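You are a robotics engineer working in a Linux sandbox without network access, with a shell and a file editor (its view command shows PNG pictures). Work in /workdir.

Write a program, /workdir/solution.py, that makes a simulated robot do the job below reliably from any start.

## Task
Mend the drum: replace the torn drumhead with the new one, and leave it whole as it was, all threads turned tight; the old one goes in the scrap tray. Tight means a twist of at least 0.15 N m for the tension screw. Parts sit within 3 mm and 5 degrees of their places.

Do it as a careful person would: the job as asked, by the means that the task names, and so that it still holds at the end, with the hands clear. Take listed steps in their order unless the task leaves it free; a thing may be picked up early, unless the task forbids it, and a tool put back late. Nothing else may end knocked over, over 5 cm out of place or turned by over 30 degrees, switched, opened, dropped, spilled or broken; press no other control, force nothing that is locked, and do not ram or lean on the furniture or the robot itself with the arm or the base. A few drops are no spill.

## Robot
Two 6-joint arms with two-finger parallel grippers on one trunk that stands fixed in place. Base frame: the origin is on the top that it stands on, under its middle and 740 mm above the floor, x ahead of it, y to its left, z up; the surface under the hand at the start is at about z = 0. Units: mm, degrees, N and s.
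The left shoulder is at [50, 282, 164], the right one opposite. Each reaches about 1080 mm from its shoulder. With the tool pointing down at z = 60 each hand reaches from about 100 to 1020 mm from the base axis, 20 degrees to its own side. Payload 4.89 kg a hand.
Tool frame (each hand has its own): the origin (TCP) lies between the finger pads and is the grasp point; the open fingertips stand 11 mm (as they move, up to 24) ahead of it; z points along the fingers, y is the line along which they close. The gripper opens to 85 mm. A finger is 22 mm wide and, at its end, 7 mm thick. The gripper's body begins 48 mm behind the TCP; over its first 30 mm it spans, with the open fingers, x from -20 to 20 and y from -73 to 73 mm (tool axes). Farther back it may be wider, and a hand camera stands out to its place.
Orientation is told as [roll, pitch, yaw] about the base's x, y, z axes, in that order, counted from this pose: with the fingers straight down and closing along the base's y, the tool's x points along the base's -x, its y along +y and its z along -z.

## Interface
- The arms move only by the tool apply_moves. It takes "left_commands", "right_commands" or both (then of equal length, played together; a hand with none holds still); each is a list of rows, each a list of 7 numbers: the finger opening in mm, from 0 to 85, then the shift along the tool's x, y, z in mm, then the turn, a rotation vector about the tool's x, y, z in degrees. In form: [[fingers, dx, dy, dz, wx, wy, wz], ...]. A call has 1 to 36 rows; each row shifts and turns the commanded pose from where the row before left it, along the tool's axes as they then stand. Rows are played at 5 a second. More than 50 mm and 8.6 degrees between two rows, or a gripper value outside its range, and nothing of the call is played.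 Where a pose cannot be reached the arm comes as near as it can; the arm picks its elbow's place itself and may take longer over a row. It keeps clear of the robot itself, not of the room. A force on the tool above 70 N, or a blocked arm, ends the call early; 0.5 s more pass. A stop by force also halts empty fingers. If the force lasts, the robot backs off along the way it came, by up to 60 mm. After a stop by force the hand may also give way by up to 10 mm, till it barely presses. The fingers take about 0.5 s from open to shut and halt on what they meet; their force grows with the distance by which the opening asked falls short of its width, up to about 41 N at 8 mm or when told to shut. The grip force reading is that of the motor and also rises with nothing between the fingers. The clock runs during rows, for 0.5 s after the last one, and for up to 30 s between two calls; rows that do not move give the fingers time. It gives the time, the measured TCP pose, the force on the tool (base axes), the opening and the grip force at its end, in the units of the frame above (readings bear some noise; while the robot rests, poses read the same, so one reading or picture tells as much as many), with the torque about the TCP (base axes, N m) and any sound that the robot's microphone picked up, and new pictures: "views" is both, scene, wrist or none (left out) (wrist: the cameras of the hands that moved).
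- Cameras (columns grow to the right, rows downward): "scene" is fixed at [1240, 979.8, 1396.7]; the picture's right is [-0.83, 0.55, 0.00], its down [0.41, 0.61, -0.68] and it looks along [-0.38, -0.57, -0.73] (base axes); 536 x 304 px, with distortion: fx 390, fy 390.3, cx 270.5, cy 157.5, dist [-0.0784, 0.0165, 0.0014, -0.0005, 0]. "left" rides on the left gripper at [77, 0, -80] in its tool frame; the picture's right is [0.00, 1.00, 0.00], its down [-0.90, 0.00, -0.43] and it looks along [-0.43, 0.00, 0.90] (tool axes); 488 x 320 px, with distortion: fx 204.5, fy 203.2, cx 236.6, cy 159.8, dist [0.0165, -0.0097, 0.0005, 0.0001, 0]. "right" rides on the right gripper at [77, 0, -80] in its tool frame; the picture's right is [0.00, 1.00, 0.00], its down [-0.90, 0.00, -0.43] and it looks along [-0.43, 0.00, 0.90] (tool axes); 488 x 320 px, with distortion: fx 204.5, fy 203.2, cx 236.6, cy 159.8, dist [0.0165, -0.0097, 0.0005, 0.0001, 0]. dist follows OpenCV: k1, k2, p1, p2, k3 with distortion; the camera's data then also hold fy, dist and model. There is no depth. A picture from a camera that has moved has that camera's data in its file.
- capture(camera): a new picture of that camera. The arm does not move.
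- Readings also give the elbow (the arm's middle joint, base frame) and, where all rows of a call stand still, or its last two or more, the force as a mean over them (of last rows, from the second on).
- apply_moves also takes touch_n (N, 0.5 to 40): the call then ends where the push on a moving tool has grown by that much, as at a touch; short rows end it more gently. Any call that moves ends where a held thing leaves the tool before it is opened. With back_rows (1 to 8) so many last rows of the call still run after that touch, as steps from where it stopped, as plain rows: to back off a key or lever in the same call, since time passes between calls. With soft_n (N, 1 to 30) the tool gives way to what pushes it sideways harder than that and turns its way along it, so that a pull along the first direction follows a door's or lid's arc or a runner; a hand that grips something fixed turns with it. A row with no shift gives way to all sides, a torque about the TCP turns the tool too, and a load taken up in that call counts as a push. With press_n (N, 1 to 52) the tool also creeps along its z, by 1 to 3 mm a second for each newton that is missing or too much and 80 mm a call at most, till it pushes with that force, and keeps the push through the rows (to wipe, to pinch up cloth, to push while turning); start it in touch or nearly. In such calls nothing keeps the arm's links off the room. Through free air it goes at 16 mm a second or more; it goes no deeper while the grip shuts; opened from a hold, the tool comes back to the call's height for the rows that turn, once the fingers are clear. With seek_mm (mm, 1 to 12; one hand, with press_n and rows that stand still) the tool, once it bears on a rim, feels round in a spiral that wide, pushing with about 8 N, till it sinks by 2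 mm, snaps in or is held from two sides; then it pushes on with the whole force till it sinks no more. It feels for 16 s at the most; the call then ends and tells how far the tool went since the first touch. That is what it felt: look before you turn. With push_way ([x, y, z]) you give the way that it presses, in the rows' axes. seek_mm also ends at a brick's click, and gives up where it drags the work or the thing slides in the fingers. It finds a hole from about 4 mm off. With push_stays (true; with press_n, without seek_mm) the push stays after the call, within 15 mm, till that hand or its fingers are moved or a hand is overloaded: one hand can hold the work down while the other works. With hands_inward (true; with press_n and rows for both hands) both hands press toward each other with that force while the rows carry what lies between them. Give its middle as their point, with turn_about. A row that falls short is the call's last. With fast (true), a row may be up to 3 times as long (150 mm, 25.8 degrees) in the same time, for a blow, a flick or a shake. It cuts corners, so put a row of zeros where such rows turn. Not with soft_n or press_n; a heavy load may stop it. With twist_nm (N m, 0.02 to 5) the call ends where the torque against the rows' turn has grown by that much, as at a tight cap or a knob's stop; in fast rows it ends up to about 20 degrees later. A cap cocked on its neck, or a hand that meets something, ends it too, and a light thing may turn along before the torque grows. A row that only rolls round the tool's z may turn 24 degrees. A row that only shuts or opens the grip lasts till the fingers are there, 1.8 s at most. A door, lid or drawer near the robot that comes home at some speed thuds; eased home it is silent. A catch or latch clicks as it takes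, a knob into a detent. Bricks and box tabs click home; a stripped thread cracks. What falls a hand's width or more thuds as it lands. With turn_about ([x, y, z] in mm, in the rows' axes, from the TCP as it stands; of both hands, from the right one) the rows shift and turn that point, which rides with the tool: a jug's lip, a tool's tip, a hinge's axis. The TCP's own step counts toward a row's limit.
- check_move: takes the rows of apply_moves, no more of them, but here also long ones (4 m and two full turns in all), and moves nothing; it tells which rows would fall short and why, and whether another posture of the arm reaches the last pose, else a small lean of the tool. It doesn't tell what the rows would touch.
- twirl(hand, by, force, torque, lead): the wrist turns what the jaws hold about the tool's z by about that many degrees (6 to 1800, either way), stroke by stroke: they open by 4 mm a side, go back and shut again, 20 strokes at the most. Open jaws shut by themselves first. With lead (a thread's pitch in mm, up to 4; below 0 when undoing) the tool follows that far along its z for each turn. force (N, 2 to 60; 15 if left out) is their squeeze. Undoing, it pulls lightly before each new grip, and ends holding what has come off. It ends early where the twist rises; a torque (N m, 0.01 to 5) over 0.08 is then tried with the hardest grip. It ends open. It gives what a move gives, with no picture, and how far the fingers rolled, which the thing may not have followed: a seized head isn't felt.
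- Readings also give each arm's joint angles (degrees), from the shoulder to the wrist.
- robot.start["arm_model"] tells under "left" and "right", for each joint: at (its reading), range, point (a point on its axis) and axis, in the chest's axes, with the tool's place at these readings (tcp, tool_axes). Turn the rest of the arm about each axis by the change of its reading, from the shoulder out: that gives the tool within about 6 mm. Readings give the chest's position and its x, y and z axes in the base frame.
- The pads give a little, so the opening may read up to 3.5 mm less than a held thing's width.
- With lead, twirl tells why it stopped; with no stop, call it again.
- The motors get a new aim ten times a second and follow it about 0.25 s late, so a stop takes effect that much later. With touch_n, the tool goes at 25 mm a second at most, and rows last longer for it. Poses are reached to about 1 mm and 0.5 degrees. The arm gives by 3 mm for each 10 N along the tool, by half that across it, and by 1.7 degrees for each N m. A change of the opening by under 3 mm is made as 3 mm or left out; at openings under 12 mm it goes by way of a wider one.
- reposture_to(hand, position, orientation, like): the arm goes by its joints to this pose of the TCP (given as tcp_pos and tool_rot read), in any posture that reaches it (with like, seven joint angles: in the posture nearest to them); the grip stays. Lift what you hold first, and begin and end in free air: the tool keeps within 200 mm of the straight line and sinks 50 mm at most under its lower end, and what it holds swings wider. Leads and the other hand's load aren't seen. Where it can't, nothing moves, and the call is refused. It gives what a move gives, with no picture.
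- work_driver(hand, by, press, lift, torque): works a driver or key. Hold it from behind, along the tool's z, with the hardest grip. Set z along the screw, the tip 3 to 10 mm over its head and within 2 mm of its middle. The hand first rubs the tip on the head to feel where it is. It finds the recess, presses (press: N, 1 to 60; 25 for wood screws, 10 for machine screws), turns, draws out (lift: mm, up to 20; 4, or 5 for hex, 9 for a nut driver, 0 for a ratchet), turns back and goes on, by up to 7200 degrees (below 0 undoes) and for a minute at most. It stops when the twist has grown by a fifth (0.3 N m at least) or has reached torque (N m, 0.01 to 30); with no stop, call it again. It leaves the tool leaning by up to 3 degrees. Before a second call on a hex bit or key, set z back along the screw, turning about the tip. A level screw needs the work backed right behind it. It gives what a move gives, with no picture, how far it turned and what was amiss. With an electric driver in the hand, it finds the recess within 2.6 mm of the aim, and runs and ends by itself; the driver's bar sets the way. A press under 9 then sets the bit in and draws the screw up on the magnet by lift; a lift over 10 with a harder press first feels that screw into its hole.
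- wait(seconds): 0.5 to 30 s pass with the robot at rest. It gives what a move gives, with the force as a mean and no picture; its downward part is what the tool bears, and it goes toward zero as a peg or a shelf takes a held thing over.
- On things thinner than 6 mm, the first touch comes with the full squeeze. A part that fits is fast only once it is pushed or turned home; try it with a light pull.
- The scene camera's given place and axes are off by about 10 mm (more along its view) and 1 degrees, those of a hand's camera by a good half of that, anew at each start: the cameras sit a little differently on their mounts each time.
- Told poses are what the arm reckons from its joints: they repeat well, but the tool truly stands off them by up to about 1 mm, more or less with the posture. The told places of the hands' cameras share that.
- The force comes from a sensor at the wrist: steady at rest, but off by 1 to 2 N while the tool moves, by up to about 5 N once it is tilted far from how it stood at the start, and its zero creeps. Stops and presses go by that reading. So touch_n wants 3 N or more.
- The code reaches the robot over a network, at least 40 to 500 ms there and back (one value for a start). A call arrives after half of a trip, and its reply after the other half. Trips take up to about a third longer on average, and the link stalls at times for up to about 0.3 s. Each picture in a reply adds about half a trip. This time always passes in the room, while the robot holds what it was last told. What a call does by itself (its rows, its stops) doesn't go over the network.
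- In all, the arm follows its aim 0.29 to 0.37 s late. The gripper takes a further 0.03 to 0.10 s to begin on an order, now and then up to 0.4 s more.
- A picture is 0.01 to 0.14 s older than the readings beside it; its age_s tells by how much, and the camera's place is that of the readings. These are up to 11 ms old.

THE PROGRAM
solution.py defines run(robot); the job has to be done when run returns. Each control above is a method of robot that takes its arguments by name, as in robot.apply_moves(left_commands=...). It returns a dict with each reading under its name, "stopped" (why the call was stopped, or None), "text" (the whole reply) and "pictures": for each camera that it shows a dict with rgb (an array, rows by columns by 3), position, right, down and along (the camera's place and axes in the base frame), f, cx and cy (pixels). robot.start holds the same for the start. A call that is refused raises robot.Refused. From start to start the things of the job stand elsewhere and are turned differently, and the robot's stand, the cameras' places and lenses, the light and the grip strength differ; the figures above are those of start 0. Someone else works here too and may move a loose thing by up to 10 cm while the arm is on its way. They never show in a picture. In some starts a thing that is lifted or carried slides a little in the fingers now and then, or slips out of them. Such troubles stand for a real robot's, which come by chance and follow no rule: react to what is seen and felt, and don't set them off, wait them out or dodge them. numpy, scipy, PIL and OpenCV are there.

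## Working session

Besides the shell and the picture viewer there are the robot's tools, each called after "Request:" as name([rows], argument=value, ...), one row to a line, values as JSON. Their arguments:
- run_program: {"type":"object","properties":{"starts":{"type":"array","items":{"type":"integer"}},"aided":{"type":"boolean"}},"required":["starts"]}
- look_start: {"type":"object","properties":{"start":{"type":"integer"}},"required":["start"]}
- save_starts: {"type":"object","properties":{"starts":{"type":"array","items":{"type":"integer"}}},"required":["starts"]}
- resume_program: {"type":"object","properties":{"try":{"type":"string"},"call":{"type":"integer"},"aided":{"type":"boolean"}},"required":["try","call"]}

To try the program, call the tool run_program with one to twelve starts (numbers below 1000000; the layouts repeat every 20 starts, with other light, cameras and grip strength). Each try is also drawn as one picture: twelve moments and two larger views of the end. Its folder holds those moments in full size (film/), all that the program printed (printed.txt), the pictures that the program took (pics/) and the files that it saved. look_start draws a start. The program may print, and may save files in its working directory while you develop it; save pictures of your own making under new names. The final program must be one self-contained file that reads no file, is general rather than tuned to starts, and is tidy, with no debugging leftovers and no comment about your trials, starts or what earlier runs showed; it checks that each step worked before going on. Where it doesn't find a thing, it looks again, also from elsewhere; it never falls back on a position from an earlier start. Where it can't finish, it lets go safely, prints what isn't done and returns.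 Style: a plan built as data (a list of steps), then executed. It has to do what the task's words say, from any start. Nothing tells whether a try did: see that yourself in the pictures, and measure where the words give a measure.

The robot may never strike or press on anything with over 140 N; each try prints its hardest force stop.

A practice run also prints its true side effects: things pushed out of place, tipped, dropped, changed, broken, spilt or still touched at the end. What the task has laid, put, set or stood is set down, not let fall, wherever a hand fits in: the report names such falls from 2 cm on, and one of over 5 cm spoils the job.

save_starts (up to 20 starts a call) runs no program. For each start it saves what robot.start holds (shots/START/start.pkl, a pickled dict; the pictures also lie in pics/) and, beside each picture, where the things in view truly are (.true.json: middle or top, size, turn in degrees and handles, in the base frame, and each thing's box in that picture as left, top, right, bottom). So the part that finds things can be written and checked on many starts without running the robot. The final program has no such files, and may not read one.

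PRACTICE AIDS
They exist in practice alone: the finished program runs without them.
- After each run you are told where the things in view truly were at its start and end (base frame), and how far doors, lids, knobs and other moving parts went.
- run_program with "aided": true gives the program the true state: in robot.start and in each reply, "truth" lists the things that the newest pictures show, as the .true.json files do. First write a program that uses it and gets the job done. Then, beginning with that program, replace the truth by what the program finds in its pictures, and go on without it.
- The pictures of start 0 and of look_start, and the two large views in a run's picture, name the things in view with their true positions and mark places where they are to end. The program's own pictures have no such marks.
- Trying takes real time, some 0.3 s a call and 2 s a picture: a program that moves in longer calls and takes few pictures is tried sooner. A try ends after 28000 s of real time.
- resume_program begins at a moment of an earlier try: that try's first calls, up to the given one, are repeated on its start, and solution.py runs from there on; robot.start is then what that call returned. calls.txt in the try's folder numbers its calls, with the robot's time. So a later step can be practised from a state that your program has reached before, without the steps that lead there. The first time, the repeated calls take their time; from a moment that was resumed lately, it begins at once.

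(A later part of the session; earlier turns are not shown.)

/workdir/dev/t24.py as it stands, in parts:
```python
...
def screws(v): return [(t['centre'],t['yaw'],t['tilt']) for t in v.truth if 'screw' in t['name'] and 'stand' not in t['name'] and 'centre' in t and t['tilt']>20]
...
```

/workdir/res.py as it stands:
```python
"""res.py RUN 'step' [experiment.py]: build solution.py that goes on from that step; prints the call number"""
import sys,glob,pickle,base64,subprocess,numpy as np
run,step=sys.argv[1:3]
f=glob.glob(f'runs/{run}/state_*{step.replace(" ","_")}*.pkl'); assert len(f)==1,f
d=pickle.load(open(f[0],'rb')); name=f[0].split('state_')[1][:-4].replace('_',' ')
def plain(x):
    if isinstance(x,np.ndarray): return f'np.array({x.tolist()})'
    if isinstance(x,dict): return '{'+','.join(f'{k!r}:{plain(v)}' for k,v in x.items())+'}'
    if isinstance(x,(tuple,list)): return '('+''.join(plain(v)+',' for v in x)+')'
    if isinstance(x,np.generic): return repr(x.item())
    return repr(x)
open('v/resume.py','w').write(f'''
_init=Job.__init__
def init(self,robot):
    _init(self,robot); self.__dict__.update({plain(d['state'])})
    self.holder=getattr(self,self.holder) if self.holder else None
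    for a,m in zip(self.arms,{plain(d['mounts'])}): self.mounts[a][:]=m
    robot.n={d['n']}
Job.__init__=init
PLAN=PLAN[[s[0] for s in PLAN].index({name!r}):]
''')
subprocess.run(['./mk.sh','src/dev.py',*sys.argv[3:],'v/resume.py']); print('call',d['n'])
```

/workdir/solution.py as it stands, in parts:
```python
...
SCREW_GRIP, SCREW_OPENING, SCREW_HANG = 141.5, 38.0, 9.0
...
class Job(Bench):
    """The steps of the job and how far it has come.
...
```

```bash
cd /workdir && ls runs/051_start538 | grep state; sed -n 370,390p runs/050_start538/calls.txt; cat runs/050_start538/printed.txt; cat v/exp_err.py | head -40
```

```text
state_bring_the_drum_within_reach.pkl
state_clear_the_hands.pkl
state_find_the_things.pkl
state_lay_the_hoop_aside.pkl
state_put_in_screw_1.pkl
state_put_in_screw_2.pkl
state_put_in_screw_3.pkl
state_put_in_screw_4.pkl
state_put_the_hoop_back.pkl
state_put_the_torn_head_in_the_scrap_tray.pkl
state_run_screw_1_down.pkl
state_run_screw_2_down.pkl
state_run_screw_3_down.pkl
state_run_screw_4_down.pkl
state_seat_the_new_head.pkl
state_slide_the_drum_back.pkl
state_take_out_screw_1.pkl
state_take_out_screw_2.pkl
state_take_out_screw_3.pkl
state_take_out_screw_4.pkl
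state_tighten_screw_1.pkl
state_tighten_screw_2.pkl
state_tighten_screw_3.pkl
state_tighten_screw_4.pkl
370 907.4 s apply_moves
371 912.1 s apply_moves
372 913.2 s apply_moves
373 914.9 s apply_moves
374 915.1 s capture
375 918.5 s apply_moves
376 918.8 s capture
377 924.8 s apply_moves
378 925.0 s capture
379 927.1 s apply_moves
380 931.8 s apply_moves
381 937.9 s apply_moves
382 939.4 s apply_moves
383 941.5 s apply_moves
384 941.7 s capture
385 944.8 s apply_moves
386 945.1 s capture
387 949.2 s apply_moves
388 952.8 s apply_moves
389 953.0 s capture
390 956.9 s apply_moves
put in screw 1: the screw has not taken the thread
put in screw 1: the fallen screw was not found
put in screw 1: the fallen screw was not found
put in screw 1: the fallen screw was not found
put in screw 1: the fallen screw was not found
Not done: put in screw 1; put in screw 3; put in screw 2; put in screw 4; run screw 1 down; run screw 3 down; run screw 2 down; run screw 4 down; tighten screw 1; tighten screw 3; tighten screw 2; tighten screw 4; slide the drum back; clear the hands

_ft=Job.find_tip; ERR=iter([(2.2,0),(0,-3),(2.8,2),(0,0)]); ERR2=iter([(0,0),(0,0),(0,0),(2.5,-2)])
def ft(self,arm):
    t=_ft(self,arm); e=next(ERR,(0,0)); SPY.say('   tip',r1(t),'err',e); return t+[*e,0]
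Job.find_tip=ft
_fs=Job.find_shell
Job.find_shell=lambda self,arm:_fs(self,arm)+[*next(ERR2,(0,0)),0]
PLAN.insert(-2,('again 1',Job.tighten_screw,0))
```

```bash
cd /workdir && sed -n 800,855p src/f_job.py; cat src/a_core.py
```

```text
        return best

    def check_hold(self, arm):
        """See from the ear under the camera how the hoop has turned in the fingers."""
        best = (0.0, 0.0)
        for aside in (0, 15, 15):
            if aside:
                arm.shift(aside * heading(bearing(self.places["drum"] - arm.aim[:3])))
            view, now = self.view(arm), arm.pose
            out = now[5] - self.hold.turn
            place = at(now[:3] - HOOP_WALL * heading(out), out - self.hold.angle)
            ear = min((spot(place, lug) for lug in LUGS), key=lambda point: apart(point, view.camera()[0]))
            agreement, seen = pinpoint(view, EAR, ear, now[2] - FINGERTIP - HOOP_GRIP - 1)
            if abs(apart(seen, place) - apart(ear, place)) < 4:
                best = max(best, (agreement, wrap(bearing(seen - place) - bearing(ear - place))))
            if best[0] > 0.42:
                break
        if best[0] < 0.33:
            raise Trouble("the hoop hangs askew in the fingers")
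        self.hold = self.hold._replace(angle=self.hold.angle - best[1])

    def put_hoop_back(self):
        self.lay_hoop_aside()
        arm, hold, _, self.places["hoop"] = self.way_back()
        view = self.measure(arm, "drum")
        head = self.places["drum"]
        shell = refine([view], (LUG_TOPS + wall(85, RIM_ON_DRUM, HOOP_ON_DRUM + 9)).repeating(90), head)[0]
        goal = at(shell + 0.3 * (head - shell), shell[2])
        self.hoop, self.patch = "astray", self.places["hoop"]
        self.measure(arm, "hoop")
        if apart(self.places["hoop"], self.patch) > 15:
            raise Trouble("the hoop has been moved")
        self.patch = self.places["hoop"]
        self.lift_hoop(arm, hold, self.patch, 0.0)
        self.travel(arm, self.hoop_pose(arm, hold, goal, HOOP_ON_DRUM))
        self.check_hold(arm)
        above = self.hoop_pose(arm, self.hold, goal, HOOP_ON_DRUM + 24)
        self.approach(arm, above)
        for offset in ROUND_ABOUT[:7]:
            arm.go(above + np.r_[offset, 0, 0, 0])
            if -4 < self.lower_hoop(arm, HOOP_ON_DRUM) < 6:
                break
            arm.go(raised(arm.aim, above[2]))
        else:
            raise Trouble("the hoop does not go down over the head")
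        arm.fingers(HOOP_OPENING)
        self.hoop, self.places["hoop"] = "astray", goal
        self.find(arm, "hoop", HOOP.put([0, 0, 0], HOOP_ON_DRUM) + DOT.put([0, 0, 0], RIM_ON_DRUM))
        if max(apart(spot(self.places["hoop"], lug), spot(shell, lug)) for lug in LUGS) > 3:
            raise Trouble("the hoop's ears are not over the lugs")
        self.hoop, self.places["drum"], self.hoop_offset = "drum", self.places["hoop"], shell - self.places["hoop"]
        self.ears_over_lugs = True

    # ------------------------------------------------------------ the drumheads

    def forces(self):
"""Mend the drum: swap the torn head for the new one and turn the tension screws tight.

Units are mm, degrees, N and N m, in the robot's base frame. A tool pose is the six numbers
(x, y, z, tilt about x, tilt about y, yaw); a thing's place is (x, y, yaw).
"""
import collections
import contextlib
import itertools
import operator

import cv2
import numpy as np
from scipy import ndimage, optimize
from scipy.spatial.transform import Rotation

UP = np.array([0.0, 0.0, 1.0])
TOOL_DOWN = np.diag([-1.0, 1.0, -1.0])
LEVEL = (0.0, 0.0)
BY_SCORE, BY_ROOM = operator.itemgetter(0), operator.itemgetter(2)


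class Trouble(Exception):
    """A step did not work out."""


class NoView(Trouble):
    """A hand cannot get to where it would see a point."""


# ---------------------------------------------------------------- geometry

def heading(angle):
    a = np.radians(angle)
    return np.stack([np.cos(a), np.sin(a), np.zeros_like(a)], axis=-1)


def bearing(v):
    return np.degrees(np.arctan2(v[1], v[0]))


def wrap(angle, period=360.0):
    return (angle + period / 2) % period - period / 2


def at(place, z):
    return np.array([place[0], place[1], z], float)


def apart(a, b):
    return float(np.hypot(a[0] - b[0], a[1] - b[1]))


def turned(vector):
    return cv2.Rodrigues(np.radians(np.asarray(vector, float)))[0]


def spot(place, local):
    """Where a point of a thing lies on the table."""
    return at(place, 0) + turned([0, 0, place[2]]) @ local


def pose(point, yaw, tilt=LEVEL):
    return np.array([*point, tilt[0], tilt[1], yaw], float)


def axes(p):
    return turned([p[3], p[4], 0]) @ turned([0, 0, p[5]]) @ TOOL_DOWN


def pose_from(point, rot, near_yaw):
    swing = np.cross(-UP, rot[:, 2])
    sine = np.linalg.norm(swing)
    swing *= np.degrees(np.arctan2(sine, -rot[2, 2])) / max(sine, 1e-9)
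    yaw = bearing((turned(-swing) @ rot @ TOOL_DOWN)[:, 0])
    return pose(point, near_yaw + wrap(yaw - near_yaw), swing)


def point_of(p, local):
    """Where a point given in the tool's axes is in the room."""
    return p[:3] + axes(p) @ local


def holding_pose(local, point, yaw, slant=0.0):
    """The pose, slanted about the fingers' closing line, that brings a point in the tool's axes to a point."""
    rot = axes(pose(point, yaw)) @ turned([0, slant, 0])
    return pose_from(point - rot @ local, rot, yaw)


def raised(p, z):
    return np.array([p[0], p[1], z, *p[3:]], float)


ROUND_ABOUT = [np.zeros(3)] + [r * heading(360 * i / n) for r, n in ((2.2, 6), (4.5, 10)) for i in range(n)]


def between(a, b, step, turn=8.2):
    """Poses that lead from a to b in steps no longer than asked."""
    n = int(np.ceil(max(np.linalg.norm(b[:3] - a[:3]) / step, np.linalg.norm(b[3:] - a[3:]) / turn, 1)))
    return [a + (b - a) * (i + 1) / n for i in range(n)]


# ---------------------------------------------------------------- the robot

class Arm:
    """One arm: its readings and the pose it was last told to take."""

    def __init__(self, rig, name, side):
        self.rig, self.name, self.side = rig, name, side
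        self.base = np.array([60.0, -420.0 * side, 164.0])
        self.home = pose([340, 20 - 308 * side, 400], 0)
        self.aim = self.pose
        self.grip = min(85.0, self.opening)
        self.load = None
        self.least_opening = 0.0

    def read(self, key):
        return self.rig.reply[f"{self.name}_{key}"]

    @property
    def pose(self):
        joints = self.read("joint angles")
        rot = Rotation.from_euler("xyz", self.read("tool_rot"), degrees=True).as_matrix() @ TOOL_DOWN
        return pose_from(self.read("tcp_pos"), rot, self.side * (joints[0] - joints[6]))

    @property
    def opening(self):
        return self.read("opening")

    @property
    def force(self):
        return np.array(self.rig.reply.get(f"{self.name}_mean force", self.read("contact_force")), float)

    @property
    def twist(self):
        return self.read("torque")[2]

    def mid_yaw(self, point):
        """The yaw at which the last joint stands in the middle of its range."""
        reach = max(apart(point, self.base), 135.0)
        return bearing(np.asarray(point)[:3] - self.base) - self.side * np.degrees(np.arcsin(134 / reach))

    def fit(self, p, period=360.0):
        """The same pose, with the yaw that suits the last joint best."""
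        mid = self.mid_yaw(p[:3] - 242 * axes(p)[:, 2])
        return np.array([*p[:5], mid + wrap(p[5] - mid, period)])

    def rows(self, poses, grip):
        rows, last = [], self.aim
        for p in poses:
            frame = axes(last)
            turn = Rotation.from_matrix(frame.T @ axes(p)).as_rotvec(degrees=True)
            rows.append([float(v) for v in (grip, *(frame.T @ (p[:3] - last[:3])), *np.round(turn, 6))])
            last = p
        return rows

    def go(self, *targets, grip=None, step=45.0, **options):
        poses = []
        for target in targets:
            poses += between(poses[-1] if poses else self.aim, np.asarray(target, float), step)
        return self.rig.play({self: poses}, {self: grip}, **options)

    def shift(self, vector, **options):
        return self.go(self.aim + [*vector, 0, 0, 0], **options)

    def roll(self, yaw, **options):
        target = np.array([*self.aim[:5], yaw])
        return self.rig.play({self: between(self.aim, target, 45.0, 23.5)}, **options)

    def fingers(self, grip, rows=2):
        return self.rig.play({self: [self.aim] * rows}, {self: grip})

    def grasp(self, what, narrowest, widest):
        """Shut the fingers on a thing of known width. From then on every move checks that it is still there."""
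        self.fingers(0)
        if not narrowest < self.opening < widest:
            raise Trouble(f"the {what} is not between the fingers")
        self.least_opening = narrowest

    @property
    def holds(self):
        return self.least_opening > 0

    def rest(self):
        """Stand still for a moment and give the mean force."""
        self.rig.play({self: [self.aim] * 3})
        return self.force

    def trust_readings(self, share=0.5):
        self.aim = self.aim + share * (self.pose - self.aim)

    def settle(self, target, within=0.6):
        """Take out what is left between the measured pose and a target."""
        for _ in range(3):
            miss = target - self.pose
            if np.abs(miss[:3]).max() < within and np.abs(miss[3:]).max() < 0.6 * within:
                break
            self.go(self.aim + 0.8 * miss)
        self.aim = np.array(target, float)


class Rig:
    """Both arms, and the calls that move them."""

    def __init__(self, robot):
        self.robot, self.reply = robot, robot.start
        self.left, self.right = Arm(self, "left", -1), Arm(self, "right", 1)
        self.arms = (self.left, self.right)

    def other(self, arm):
        return self.left if arm is self.right else self.right

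    def together(self, targets, step=45.0, **options):
        count = max(len(between(arm.aim, p, step)) for arm, p in targets.items())
        return self.play({arm: np.linspace(arm.aim, p, count + 1)[1:] for arm, p in targets.items()}, **options)

    def play(self, paths, grips=None, **options):
        """Take each arm through its poses, one a row. False if the move was cut short."""
        length = max(len(poses) for poses in paths.values())
        paths = {arm: list(poses) + [poses[-1]] * (length - len(poses)) for arm, poses in paths.items()}
        for arm, grip in (grips or {}).items():
            if grip is not None:
                arm.grip, arm.least_opening, arm.load = grip, 0.0, None
        for start in range(0, length, 36):
            part = {arm: poses[start:start + 36] for arm, poses in paths.items()}
            rows = {f"{arm.name}_commands": arm.rows(poses, arm.grip) for arm, poses in part.items()}
            self.reply = self.robot.apply_moves(**rows, **options)
            cut = self.reply["stopped"] or any(word in self.reply["text"] for word in ("out of reach", "measured one"))
            for arm, poses in part.items():
                arm.aim = arm.pose if cut else poses[-1]
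                if arm.holds and arm.opening < arm.least_opening:
                    arm.least_opening, arm.load = 0.0, None
                    raise Trouble(f"what the {arm.name} hand held has left its fingers")
            if cut:
                return False
        return True
```

```bash
cd /workdir && python res.py 051_start538 'put in screw 1' && cat v/resume.py | cut -c1-1500 && cat >> solution.py <<'EOF'

_init2=Job.__init__
def init2(self,robot):
    _init2(self,robot)
    self.screws=dict(self.screws); self.screws[0]="astray"; self.holder=self.left; self.hole_of=dict(self.hole_of)
    self.ears_over_lugs=False; self.places=dict(self.places); self.places["drum"]=np.array([527.0,-137.0,-24.0]); robot.n=382
    self.left.grip=SCREW_OPENING
Job.__init__=init2
EOF
python -c "import solution"
```

```text
call 333

_init=Job.__init__
def init(self,robot):
    _init(self,robot); self.__dict__.update({'places':{'drum':np.array([523.5732206992999, -127.09823633347797, -19.746476235830077]),'new head':np.array([406.7717979192734, -335.7685986042023, 0.0]),'stand':np.array([511.3819860190233, 55.56114628782506, 19.510016508632205]),'tray':np.array([473.03797458517937, 259.1614098843678, -0.7773249493801649]),'leaflet':np.array([198.45973431182955, -43.03668791288021, -1.2388836408142965]),'hoop':np.array([523.5732206992999, -127.09823633347797, -19.746476235830077]),'old head':np.array([473.314512480382, 257.76652577487073, 0.0]),'loose head':np.array([524.6920604346589, -125.90649192527968, 0.0])},'screws':{0:'stand',1:'stand',2:'stand',3:'stand'},'tops':{0:133.2222222222222,1:133.2222222222222,2:133.2222222222222,3:133.2222222222222},'hole_of':{0:0,2:1,1:2,3:3},'hoop':'drum','old_head':'tray','new_head':'drum','holder':'left','tip':np.array([0.0, 0.0, 76.0]),'patch':np.array([246.7322216329344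, 283.9121365215546, 24.836251112441715]),'drum_stood':np.array([618.6017465204447, -221.55050758890894, -21.185117858263876]),'hoop_offset':np.array([-0.05014133091356143, 0.45468525176571006, -0.3632884448468019])})
    self.holder=getattr(self,self.holder) if self.holder else None
    for a,m in zip(self.arms,(np.array([2.4361798401773758, -0.6926252669527753, 1.3602077720852246, 0.24834727620834535, 0.16505264286732796, -0.1966626491445239]),np.array([-3.435264862835248, 0.6310727040254467, 2.088214874428144, 0.12379696607514828, 0.25755759441432563, 0.19225508458977938]),)): self.mounts[a][:]=m
    robot.n=333
Job.__init__=init
PLAN=PLAN[[s[0] for s in PLAN].index('put in screw 1'):]
```

Request:
resume_program(try="050_start538", call=382, aided=true)

```text
start 538: the program ran to its end; ended at 1829 s after 404 calls; force stops 0; side effects: none; picture: runs/052_start538/film.png
truly, at the start (base frame, mm): small drum middle [619.0, -222.0, 50.0], turned 114.0 degrees; new drumhead middle [407.0, -337.0, 40.0], turned 88.0 degrees; drum hoop middle [619.0, -222.0, 102.0], turned 114.0 degrees; tension screw middle [529.0, -187.0, 94.0], turned 114.0 degrees; tension screw middle [584.0, -312.0, 94.0], turned 114.0 degrees; tension screw middle [708.0, -257.0, 94.0], turned 114.0 degrees; tension screw middle [654.0, -133.0, 94.0], turned 114.0 degrees; torn drumhead middle [619.0, -222.0, 92.0], turned 114.0 degrees; scrap tray top [474.0, 257.0, 5.0], turned 89.0 degrees; drumhead stand middle [407.0, -337.0, 24.0], turned 88.0 degrees; screw stand middle [513.0, 57.0, 23.0], turned 109.0 degrees; scrap tray middle [474.0, 257.0, 14.0], turned 89.0 degrees; drum leaflet middle [197.0, -43.0, 133.0], turned 89.0 degrees
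truly, at the end (base frame, mm): small drum middle [613.0, -220.0, 50.0], turned 112.0 degrees; new drumhead middle [614.0, -221.0, 92.0], turned 118.0 degrees; drum hoop middle [614.0, -221.0, 102.0], turned 112.0 degrees; tension screw middle [524.0, -183.0, 94.0], turned -157.0 degrees; tension screw middle [576.0, -309.0, 94.0], turned -161.0 degrees; tension screw middle [702.0, -257.0, 94.0], turned 117.0 degrees; tension screw middle [650.0, -132.0, 94.0], turned -154.0 degrees; torn drumhead middle [473.0, 259.0, 14.0], turned 115.0 degrees; scrap tray top [474.0, 257.0, 5.0], turned 89.0 degrees; drumhead stand middle [407.0, -337.0, 24.0], turned 88.0 degrees; scrap tray middle [474.0, 257.0, 14.0], turned 89.0 degrees; drum leaflet middle [197.0, -43.0, 133.0], turned 89.0 degrees
The drum is mended.
time 1829.1 calls 786 cpu 31
```

```bash
cd /workdir; grep -n '!!\|== STEP' runs/052_start538/log.txt | head -40; head -70 runs/052_start538/log.txt | cut -c1-330
```

```text
1:== STEP put in screw 1 call 382 
119:== STEP put in screw 3 call 470 
169:== STEP put in screw 2 call 504 
220:== STEP put in screw 4 call 539 
269:== STEP run screw 1 down call 572 
308:== STEP run screw 3 down call 608 
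345:== STEP run screw 2 down call 642 
384:== STEP run screw 4 down call 678 
421:== STEP tighten screw 1 call 712 
440:== STEP tighten screw 3 call 728 
459:== STEP tighten screw 2 call 744 
477:== STEP tighten screw 4 call 759 
495:== STEP slide the drum back call 774 
509:== STEP clear the hands call 785 
== STEP put in screw 1 call 382 
#383 t=941.3 l [524.1, 23.1, 230.3] [-0.2, 0.3, -70.3] F [-0.3, 0.4, -0.2] T [-0.08, -0.08, 0.0] o 38.1 0.0 
#384 view v0384l [('drum', [526.0, -135.0, 50.0], 106.0, 0), ('new', [526.0, -135.0, 92.0], 111.0, 0), ('hoop', [527.0, -137.0, 102.0], 111.0, 0), ('crew', [490.0, 48.0, 41.0], 2.0, 2), ('crew', [580.0, 79.0, 41.0], 5.0, 2), ('crew', [446.0, 26.0, 63.0], -84.0, 15), ('crew', [535.0, 64.0, 41.0], -5.0, 2), ('tor', [473.0, 259.0, 
   fit 150 0.74 1.0 [512.2, 55.7, 19.2] was [511.4, 55.6, 19.5]
   pin 24 0.31 [449.3, 36.0] off [3.2, 3.3]
   pin 32 0.63 [444.3, 32.3] off [-1.8, -0.3]
#385 t=946.0 l [446.6, 32.6, 229.9] [0.1, -0.3, 19.1] F [-0.3, 0.4, 0.0] T [-0.06, -0.08, 0.01] o 64.0 0.0 
#386 t=951.9 l [445.6, 32.6, 105.6] [0.0, 0.2, 19.5] F [-0.2, 0.7, 0.0] T [-0.1, -0.04, 0.01] o 64.0 0.1 {'touch_n': 5.0}
#387 t=953.3 l [445.5, 32.6, 105.6] [0.0, 0.2, 19.5] F [-0.22, 0.64, 0.0] T [-0.11, -0.06, 0.01] o 28.0 0.1 
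#388 t=954.8 l [445.5, 32.6, 105.6] [0.0, 0.2, 19.5] F [-0.23, 0.63, 0.02] T [-0.13, -0.05, 0.02] o 64.0 0.1 
#389 t=956.3 l [445.9, 33.0, 231.0] [-0.1, 0.2, 19.5] F [-1.0, 0.6, -0.8] T [-0.09, -0.18, 0.0] o 64.0 0.0 
#390 t=959.6 l [445.9, 32.8, 230.5] [-0.4, 0.0, -70.6] F [-0.4, 0.2, -0.3] T [-0.04, -0.07, 0.01] o 64.0 0.1 
#391 t=965.5 l [445.8, 32.5, 105.4] [0.1, 0.1, -70.4] F [-0.9, 0.3, 0.3] T [-0.04, -0.15, 0.02] o 64.0 0.2 {'touch_n': 5.0}
#392 t=966.6 l [446.8, 33.1, 105.4] [0.1, 0.1, -70.9] F [-0.4, 0.6, 0.1] T [-0.1, -0.1, 0.01] o 64.0 0.1 
#393 t=967.7 l [445.7, 32.9, 104.5] [0.1, 0.1, -70.9] F [-0.3, 0.3, 0.3] T [-0.05, -0.07, 0.01] o 64.0 0.1 
#394 t=969.2 l [445.8, 33.0, 104.6] [0.2, -0.4, -70.9] F [-0.3, 0.1, 0.48] T [-0.01, -0.07, 0.0] o 28.0 0.1 
#395 t=970.7 l [445.8, 33.0, 104.5] [0.2, -0.4, -70.9] F [-0.35, 0.09, 0.52] T [-0.03, -0.09, 0.0] o 64.0 0.0 
#396 t=972.6 l [524.3, 22.7, 230.2] [-0.3, -0.1, -71.0] F [-0.9, 0.4, 0.0] T [-0.07, -0.15, 0.01] o 64.0 0.0 
#397 view v0397l [('drum', [526.0, -135.0, 50.0], 106.0, 0), ('new', [526.0, -135.0, 92.0], 111.0, 0), ('hoop', [527.0, -137.0, 102.0], 111.0, 0), ('crew', [490.0, 48.0, 41.0], 2.0, 2), ('crew', [580.0, 79.0, 41.0], 5.0, 2), ('crew', [444.0, 32.0, 41.0], -79.0, 2), ('crew', [535.0, 64.0, 41.0], -5.0, 2), ('tor', [473.0, 259.0, 1
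   fit 150 0.62 1.0 [512.1, 55.7, 19.1] was [512.2, 55.7, 19.2]
   pin 24 0.98 [443.7, 32.8] off [-2.3, -0.0]
   pin 32 0.17 [448.5, 37.7] off [2.6, 4.9]
#398 t=984.0 l [250.8, 269.3, 259.1] [0.0, -0.2, -70.9] F [-0.7, 0.4, 0.7] T [-0.05, -0.15, 0.0] o 64.0 0.1 
#399 view v0399l [('drum', [526.0, -135.0, 50.0], 106.0, 0), ('new', [526.0, -135.0, 92.0], 111.0, 0), ('hoop', [527.0, -137.0, 102.0], 111.0, 0), ('crew', [490.0, 48.0, 41.0], 2.0, 2), ('crew', [580.0, 79.0, 41.0], 5.0, 2), ('crew', [444.0, 32.0, 41.0], -79.0, 2), ('crew', [535.0, 64.0, 41.0], -5.0, 2), ('tor', [473.0, 259.0, 1
#400 t=987.9 l [537.2, -166.9, 283.5] [0.0, 0.0, -70.9] F [-0.9, 0.4, -0.4] T [-0.08, -0.14, 0.01] o 64.0 0.0 
#401 view v0401l [('drum', [526.0, -135.0, 50.0], 106.0, 0), ('new', [526.0, -135.0, 92.0], 111.0, 0), ('hoop', [527.0, -137.0, 102.0], 111.0, 0), ('crew', [490.0, 48.0, 41.0], 2.0, 2), ('crew', [580.0, 79.0, 41.0], 5.0, 2), ('crew', [444.0, 32.0, 41.0], -79.0, 2), ('crew', [535.0, 64.0, 41.0], -5.0, 2), ('tor', [473.0, 259.0, 1
   fit 150 0.8 1.0 [526.7, -137.1, -23.9] was [527.0, -137.0, -24.0]
   HOLD left (315, -90, 0) pose [556.2, -213.6, 127.5, 0.0, -0.0, -158.9] patch [245.0, 285.0, 21.0] aside [0.0, 0.0, 0.0]
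#402 t=992.1 l [556.6, -213.9, 230.3] [0.2, 0.1, -158.9] F [-0.9, 0.2, -0.3] T [-0.05, -0.15, 0.01] o 24.8 0.0 
#403 t=996.1 l [556.2, -213.7, 153.1] [0.2, 0.0, -158.8] F [-0.5, -0.1, -0.1] T [0.0, -0.1, 0.02] o 24.8 0.1 {'touch_n': 5.0}
#404 t=998.0 l [556.3, -213.7, 127.9] [0.2, 0.0, -158.8] F [-0.5, 0.3, 0.4] T [-0.05, -0.1, 0.02] o 24.8 0.0 {'touch_n': 5.0}
#405 t=999.5 l [556.3, -213.3, 128.1] [0.2, 0.0, -158.9] F [-0.17, 0.34, 0.55] T [0.04, -0.14, -0.04] o 4.8 40.7 
#406 t=1002.5 l [555.3, -213.6, 157.2] [0.2, 0.0, -158.8] F [-0.8, 0.0, -1.8] T [-0.16, -0.2, 0.0] o 4.8 40.5 
#407 t=1003.8 l [555.5, -213.7, 163.6] [0.2, 0.0, -158.8] F [-0.2, 0.5, -2.2] T [-0.22, -0.1, 0.01] o 4.8 40.9 
#408 t=1007.9 l [319.0, 252.1, 162.8] [0.2, 0.0, -113.9] F [-0.6, 0.1, -1.9] T [-0.07, -0.26, 0.01] o 4.8 40.8 
#409 t=1012.9 l [318.5, 251.8, 60.4] [0.2, 0.0, -113.9] F [-0.8, 0.6, -1.8] T [-0.16, -0.28, 0.01] o 4.8 40.5 {'touch_n': 5.0}
#410 t=1017.7 l [319.0, 252.0, 36.4] [0.0, 0.0, -113.9] F [-0.4, -0.3, -1.0] T [0.02, -0.15, 0.0] o 4.8 40.7 {'touch_n': 5.0} stopped in row 20 (left hand): TOUCH
#411 t=1019.2 l [319.1, 252.0, 36.0] [-0.1, 0.0, -113.9] F [-0.53, -0.41, 0.13] T [0.07, -0.11, 0.02] o 24.8 0.1 
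#412 t=1021.5 l [234.8, 261.0, 229.5] [0.1, 0.1, -113.9] F [-0.5, -0.4, 0.2] T [0.06, -0.09, 0.0] o 24.8 0.1 
#413 view v0413l [('drum', [526.0, -135.0, 50.0], 106.0, 0), ('new', [526.0, -136.0, 92.0], 111.0, 0), ('hoop', [245.0, 285.0, 10.0], 156.0, 0), ('crew', [490.0, 48.0, 41.0], 2.0, 2), ('crew', [580.0, 79.0, 41.0], 5.0, 2), ('crew', [444.0, 32.0, 41.0], -79.0, 2), ('crew', [535.0, 64.0, 41.0], -5.0, 2), ('tor', [473.0, 259.0, 14.
   fit 150 0.77 1.0 [243.6, 284.7, 21.4] was [245.0, 285.0, 21.0]
#414 t=1026.4 l [512.3, -167.3, 269.4] [-0.2, 0.1, -113.9] F [-0.9, 0.1, -0.2] T [-0.04, -0.16, 0.01] o 24.8 0.0 
#415 view v0415l [('drum', [526.0, -135.0, 50.0], 106.0, 0), ('new', [526.0, -136.0, 92.0], 111.0, 0), ('hoop', [245.0, 285.0, 10.0], 156.0, 0), ('crew', [490.0, 48.0, 41.0], 2.0, 2), ('crew', [580.0, 79.0, 41.0], 5.0, 2), ('crew', [444.0, 32.0, 41.0], -79.0, 2), ('crew', [535.0, 64.0, 41.0], -5.0, 2), ('tor', [473.0, 259.0, 14.
   fit 150 0.82 0.97 [525.9, -135.6, -29.1] was [526.7, -137.1, -23.9]
#416 t=1030.7 l [233.3, 261.5, 228.7] [0.2, -0.1, -113.9] F [-0.4, -0.5, -0.2] T [0.07, -0.1, 0.01] o 24.8 0.0 
#417 view v0417l [('drum', [526.0, -135.0, 50.0], 106.0, 0), ('new', [526.0, -136.0, 92.0], 111.0, 0), ('hoop', [245.0, 285.0, 10.0], 156.0, 0), ('crew', [490.0, 48.0, 41.0], 2.0, 2), ('crew', [580.0, 79.0, 41.0], 5.0, 2), ('crew', [444.0, 32.0, 41.0], -79.0, 2), ('crew', [535.0, 64.0, 41.0], -5.0, 2), ('tor', [473.0, 259.0, 14.
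   fit 150 0.78 1.0 [243.7, 284.6, 21.5] was [243.6, 284.7, 21.4]
   HOLD left (315, 90, 0) pose [318.9, 251.8, 35.5, 0.0, -0.0, 66.5] patch [243.7, 284.6, 21.5] aside [0.0, 0.0, 0.0]
#418 t=1036.9 l [319.4, 251.8, 229.8] [0.2, -0.2, 66.6] F [-1.4, 0.5, 0.0] T [-0.1, -0.22, 0.01] o 24.8 0.0 
#419 t=1044.6 l [319.7, 251.9, 60.6] [-0.2, 0.2, 66.6] F [-0.7, 1.1, -0.2] T [-0.17, -0.12, 0.02] o 24.8 0.0 {'touch_n': 5.0}
#420 t=1045.7 l [318.4, 251.3, 60.6] [0.2, -0.1, 66.0] F [-0.7, 0.0, 0.1] T [0.0, -0.12, 0.01] o 24.8 0.0 
#421 t=1046.8 l [319.3, 252.0, 60.6] [0.2, -0.1, 66.6] F [-0.6, -0.1, 0.2] T [0.0, -0.11, 0.01] o 24.8 0.0 
#422 t=1048.7 l [319.2, 252.2, 35.3] [-0.2, -0.2, 66.5] F [-0.6, -0.4, 0.1] T [0.05, -0.13, 0.02] o 24.8 0.0 {'touch_n': 5.0}
#423 t=1050.2 l [319.2, 252.2, 35.4] [-0.2, -0.2, 66.5] F [-0.61, -0.31, 0.76] T [0.02, -0.03, -0.02] o 4.8 40.2 
#424 t=1052.3 l [318.9, 252.1, 65.2] [-0.1, -0.1, 66.5] F [-0.2, -0.2, -2.4] T [-0.05, -0.19, 0.0] o 4.8 40.7 
#425 t=1054.0 l [318.7, 252.7, 164.0] [-0.1, -0.1, 66.6] F [-1.1, 0.3, -1.9] T [-0.11, -0.32, 0.0] o 4.8 40.5 
#426 t=1058.9 l [549.1, -212.9, 164.6] [-0.3, -0.1, 16.2] F [-0.7, 0.0, -1.7] T [-0.15, -0.17, 0.01] o 4.8 40.5 
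#427 view v0427l [('drum', [526.0, -135.0, 50.0], 106.0, 0), ('new', [526.0, -136.0, 92.0], 111.0, 0), ('hoop', [526.0, -135.0, 136.0], 106.0, 2), ('crew', [490.0, 48.0, 41.0], 2.0, 2), ('crew', [580.0, 79.0, 41.0], 5.0, 2), ('crew', [444.0, 32.0, 41.0], -79.0, 2), ('crew', [535.0, 64.0, 41.0], -5.0, 2), ('tor', [473.0, 259.0, 1
   pin 32 0.61 [479.9, -218.2] off [-0.1, 0.1]
#428 t=1061.7 l [548.8, -214.4, 164.5] [-0.1, 0.0, 16.2] F [-1.1, 0.1, -1.9] T [-0.17, -0.21, 0.0] o 4.8 40.0 
#429 t=1063.1 l [548.8, -214.5, 151.9] [-0.1, 0.0, 16.2] F [-0.3, -0.3, -1.7] T [-0.11, -0.11, 0.02] o 4.8 40.6 {'touch_n': 5.0}
#430 t=1064.2 l [548.8, -214.5, 151.8] [-0.1, 0.0, 16.2] F [-0.48, -0.28, -1.7] T [-0.11, -0.12, 0.02] o 4.8 40.7 
#431 t=1065.3 l [548.8, -214.4, 151.8] [-0.1, 0.0, 16.2] F [-0.45, -0.32, -1.71] T [-0.12, -0.12, 0.01] o 4.8 40.4 {'touch_n': 5.0}
#432 t=1070.0 l [548.3, -213.8, 128.0] [0.2, -0.1, 15.9] F [-0.5, 0.3, -1.8] T [-0.13, -0.12, 0.02] o 4.8 40.2 {'touch_n': 5.0} stopped in row 20 (left hand): TOUCH
#433 t=1071.5 l [548.3, -213.8, 128.2] [0.1, -0.1, 15.9] F [-0.43, 0.15, -0.43] T [-0.07, -0.08, 0.02] o 24.8 0.1 
#434 t=1073.6 l [556.7, -126.6, 284.1] [-0.2, -0.1, 15.9] F [-0.9, 0.1, -0.4] T [-0.02, -0.16, 0.0] o 24.8 0.0 
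#435 view v0435l [('drum', [526.0, -135.0, 50.0], 106.0, 0), ('new', [526.0, -136.0, 92.0], 111.0, 0), ('hoop', [526.0, -136.0, 102.0], 106.0, 0), ('crew', [490.0, 48.0, 41.0], 2.0, 2), ('crew', [580.0, 79.0, 41.0], 5.0, 2), ('crew', [444.0, 32.0, 41.0], -79.0, 2), ('crew', [535.0, 64.0, 41.0], -5.0, 2), ('tor', [473.0, 259.0, 1
   fit 150 0.8 1.0 [526.1, -135.4, -29.0] was [525.7, -135.6, -29.1]
#436 t=1077.7 l [524.4, 21.9, 230.1] [-0.2, -0.2, -70.7] F [-0.2, 0.0, -0.3] T [-0.01, -0.06, 0.02] o 24.8 0.1 
#437 view v0437l [('drum', [526.0, -135.0, 50.0], 106.0, 0), ('new', [526.0, -136.0, 92.0], 111.0, 0), ('hoop', [526.0, -136.0, 102.0], 106.0, 0), ('crew', [490.0, 48.0, 41.0], 2.0, 2), ('crew', [580.0, 79.0, 41.0], 5.0, 2), ('crew', [444.0, 32.0, 41.0], -79.0, 2), ('crew', [535.0, 64.0, 41.0], -5.0, 2), ('tor', [473.0, 259.0, 1
```

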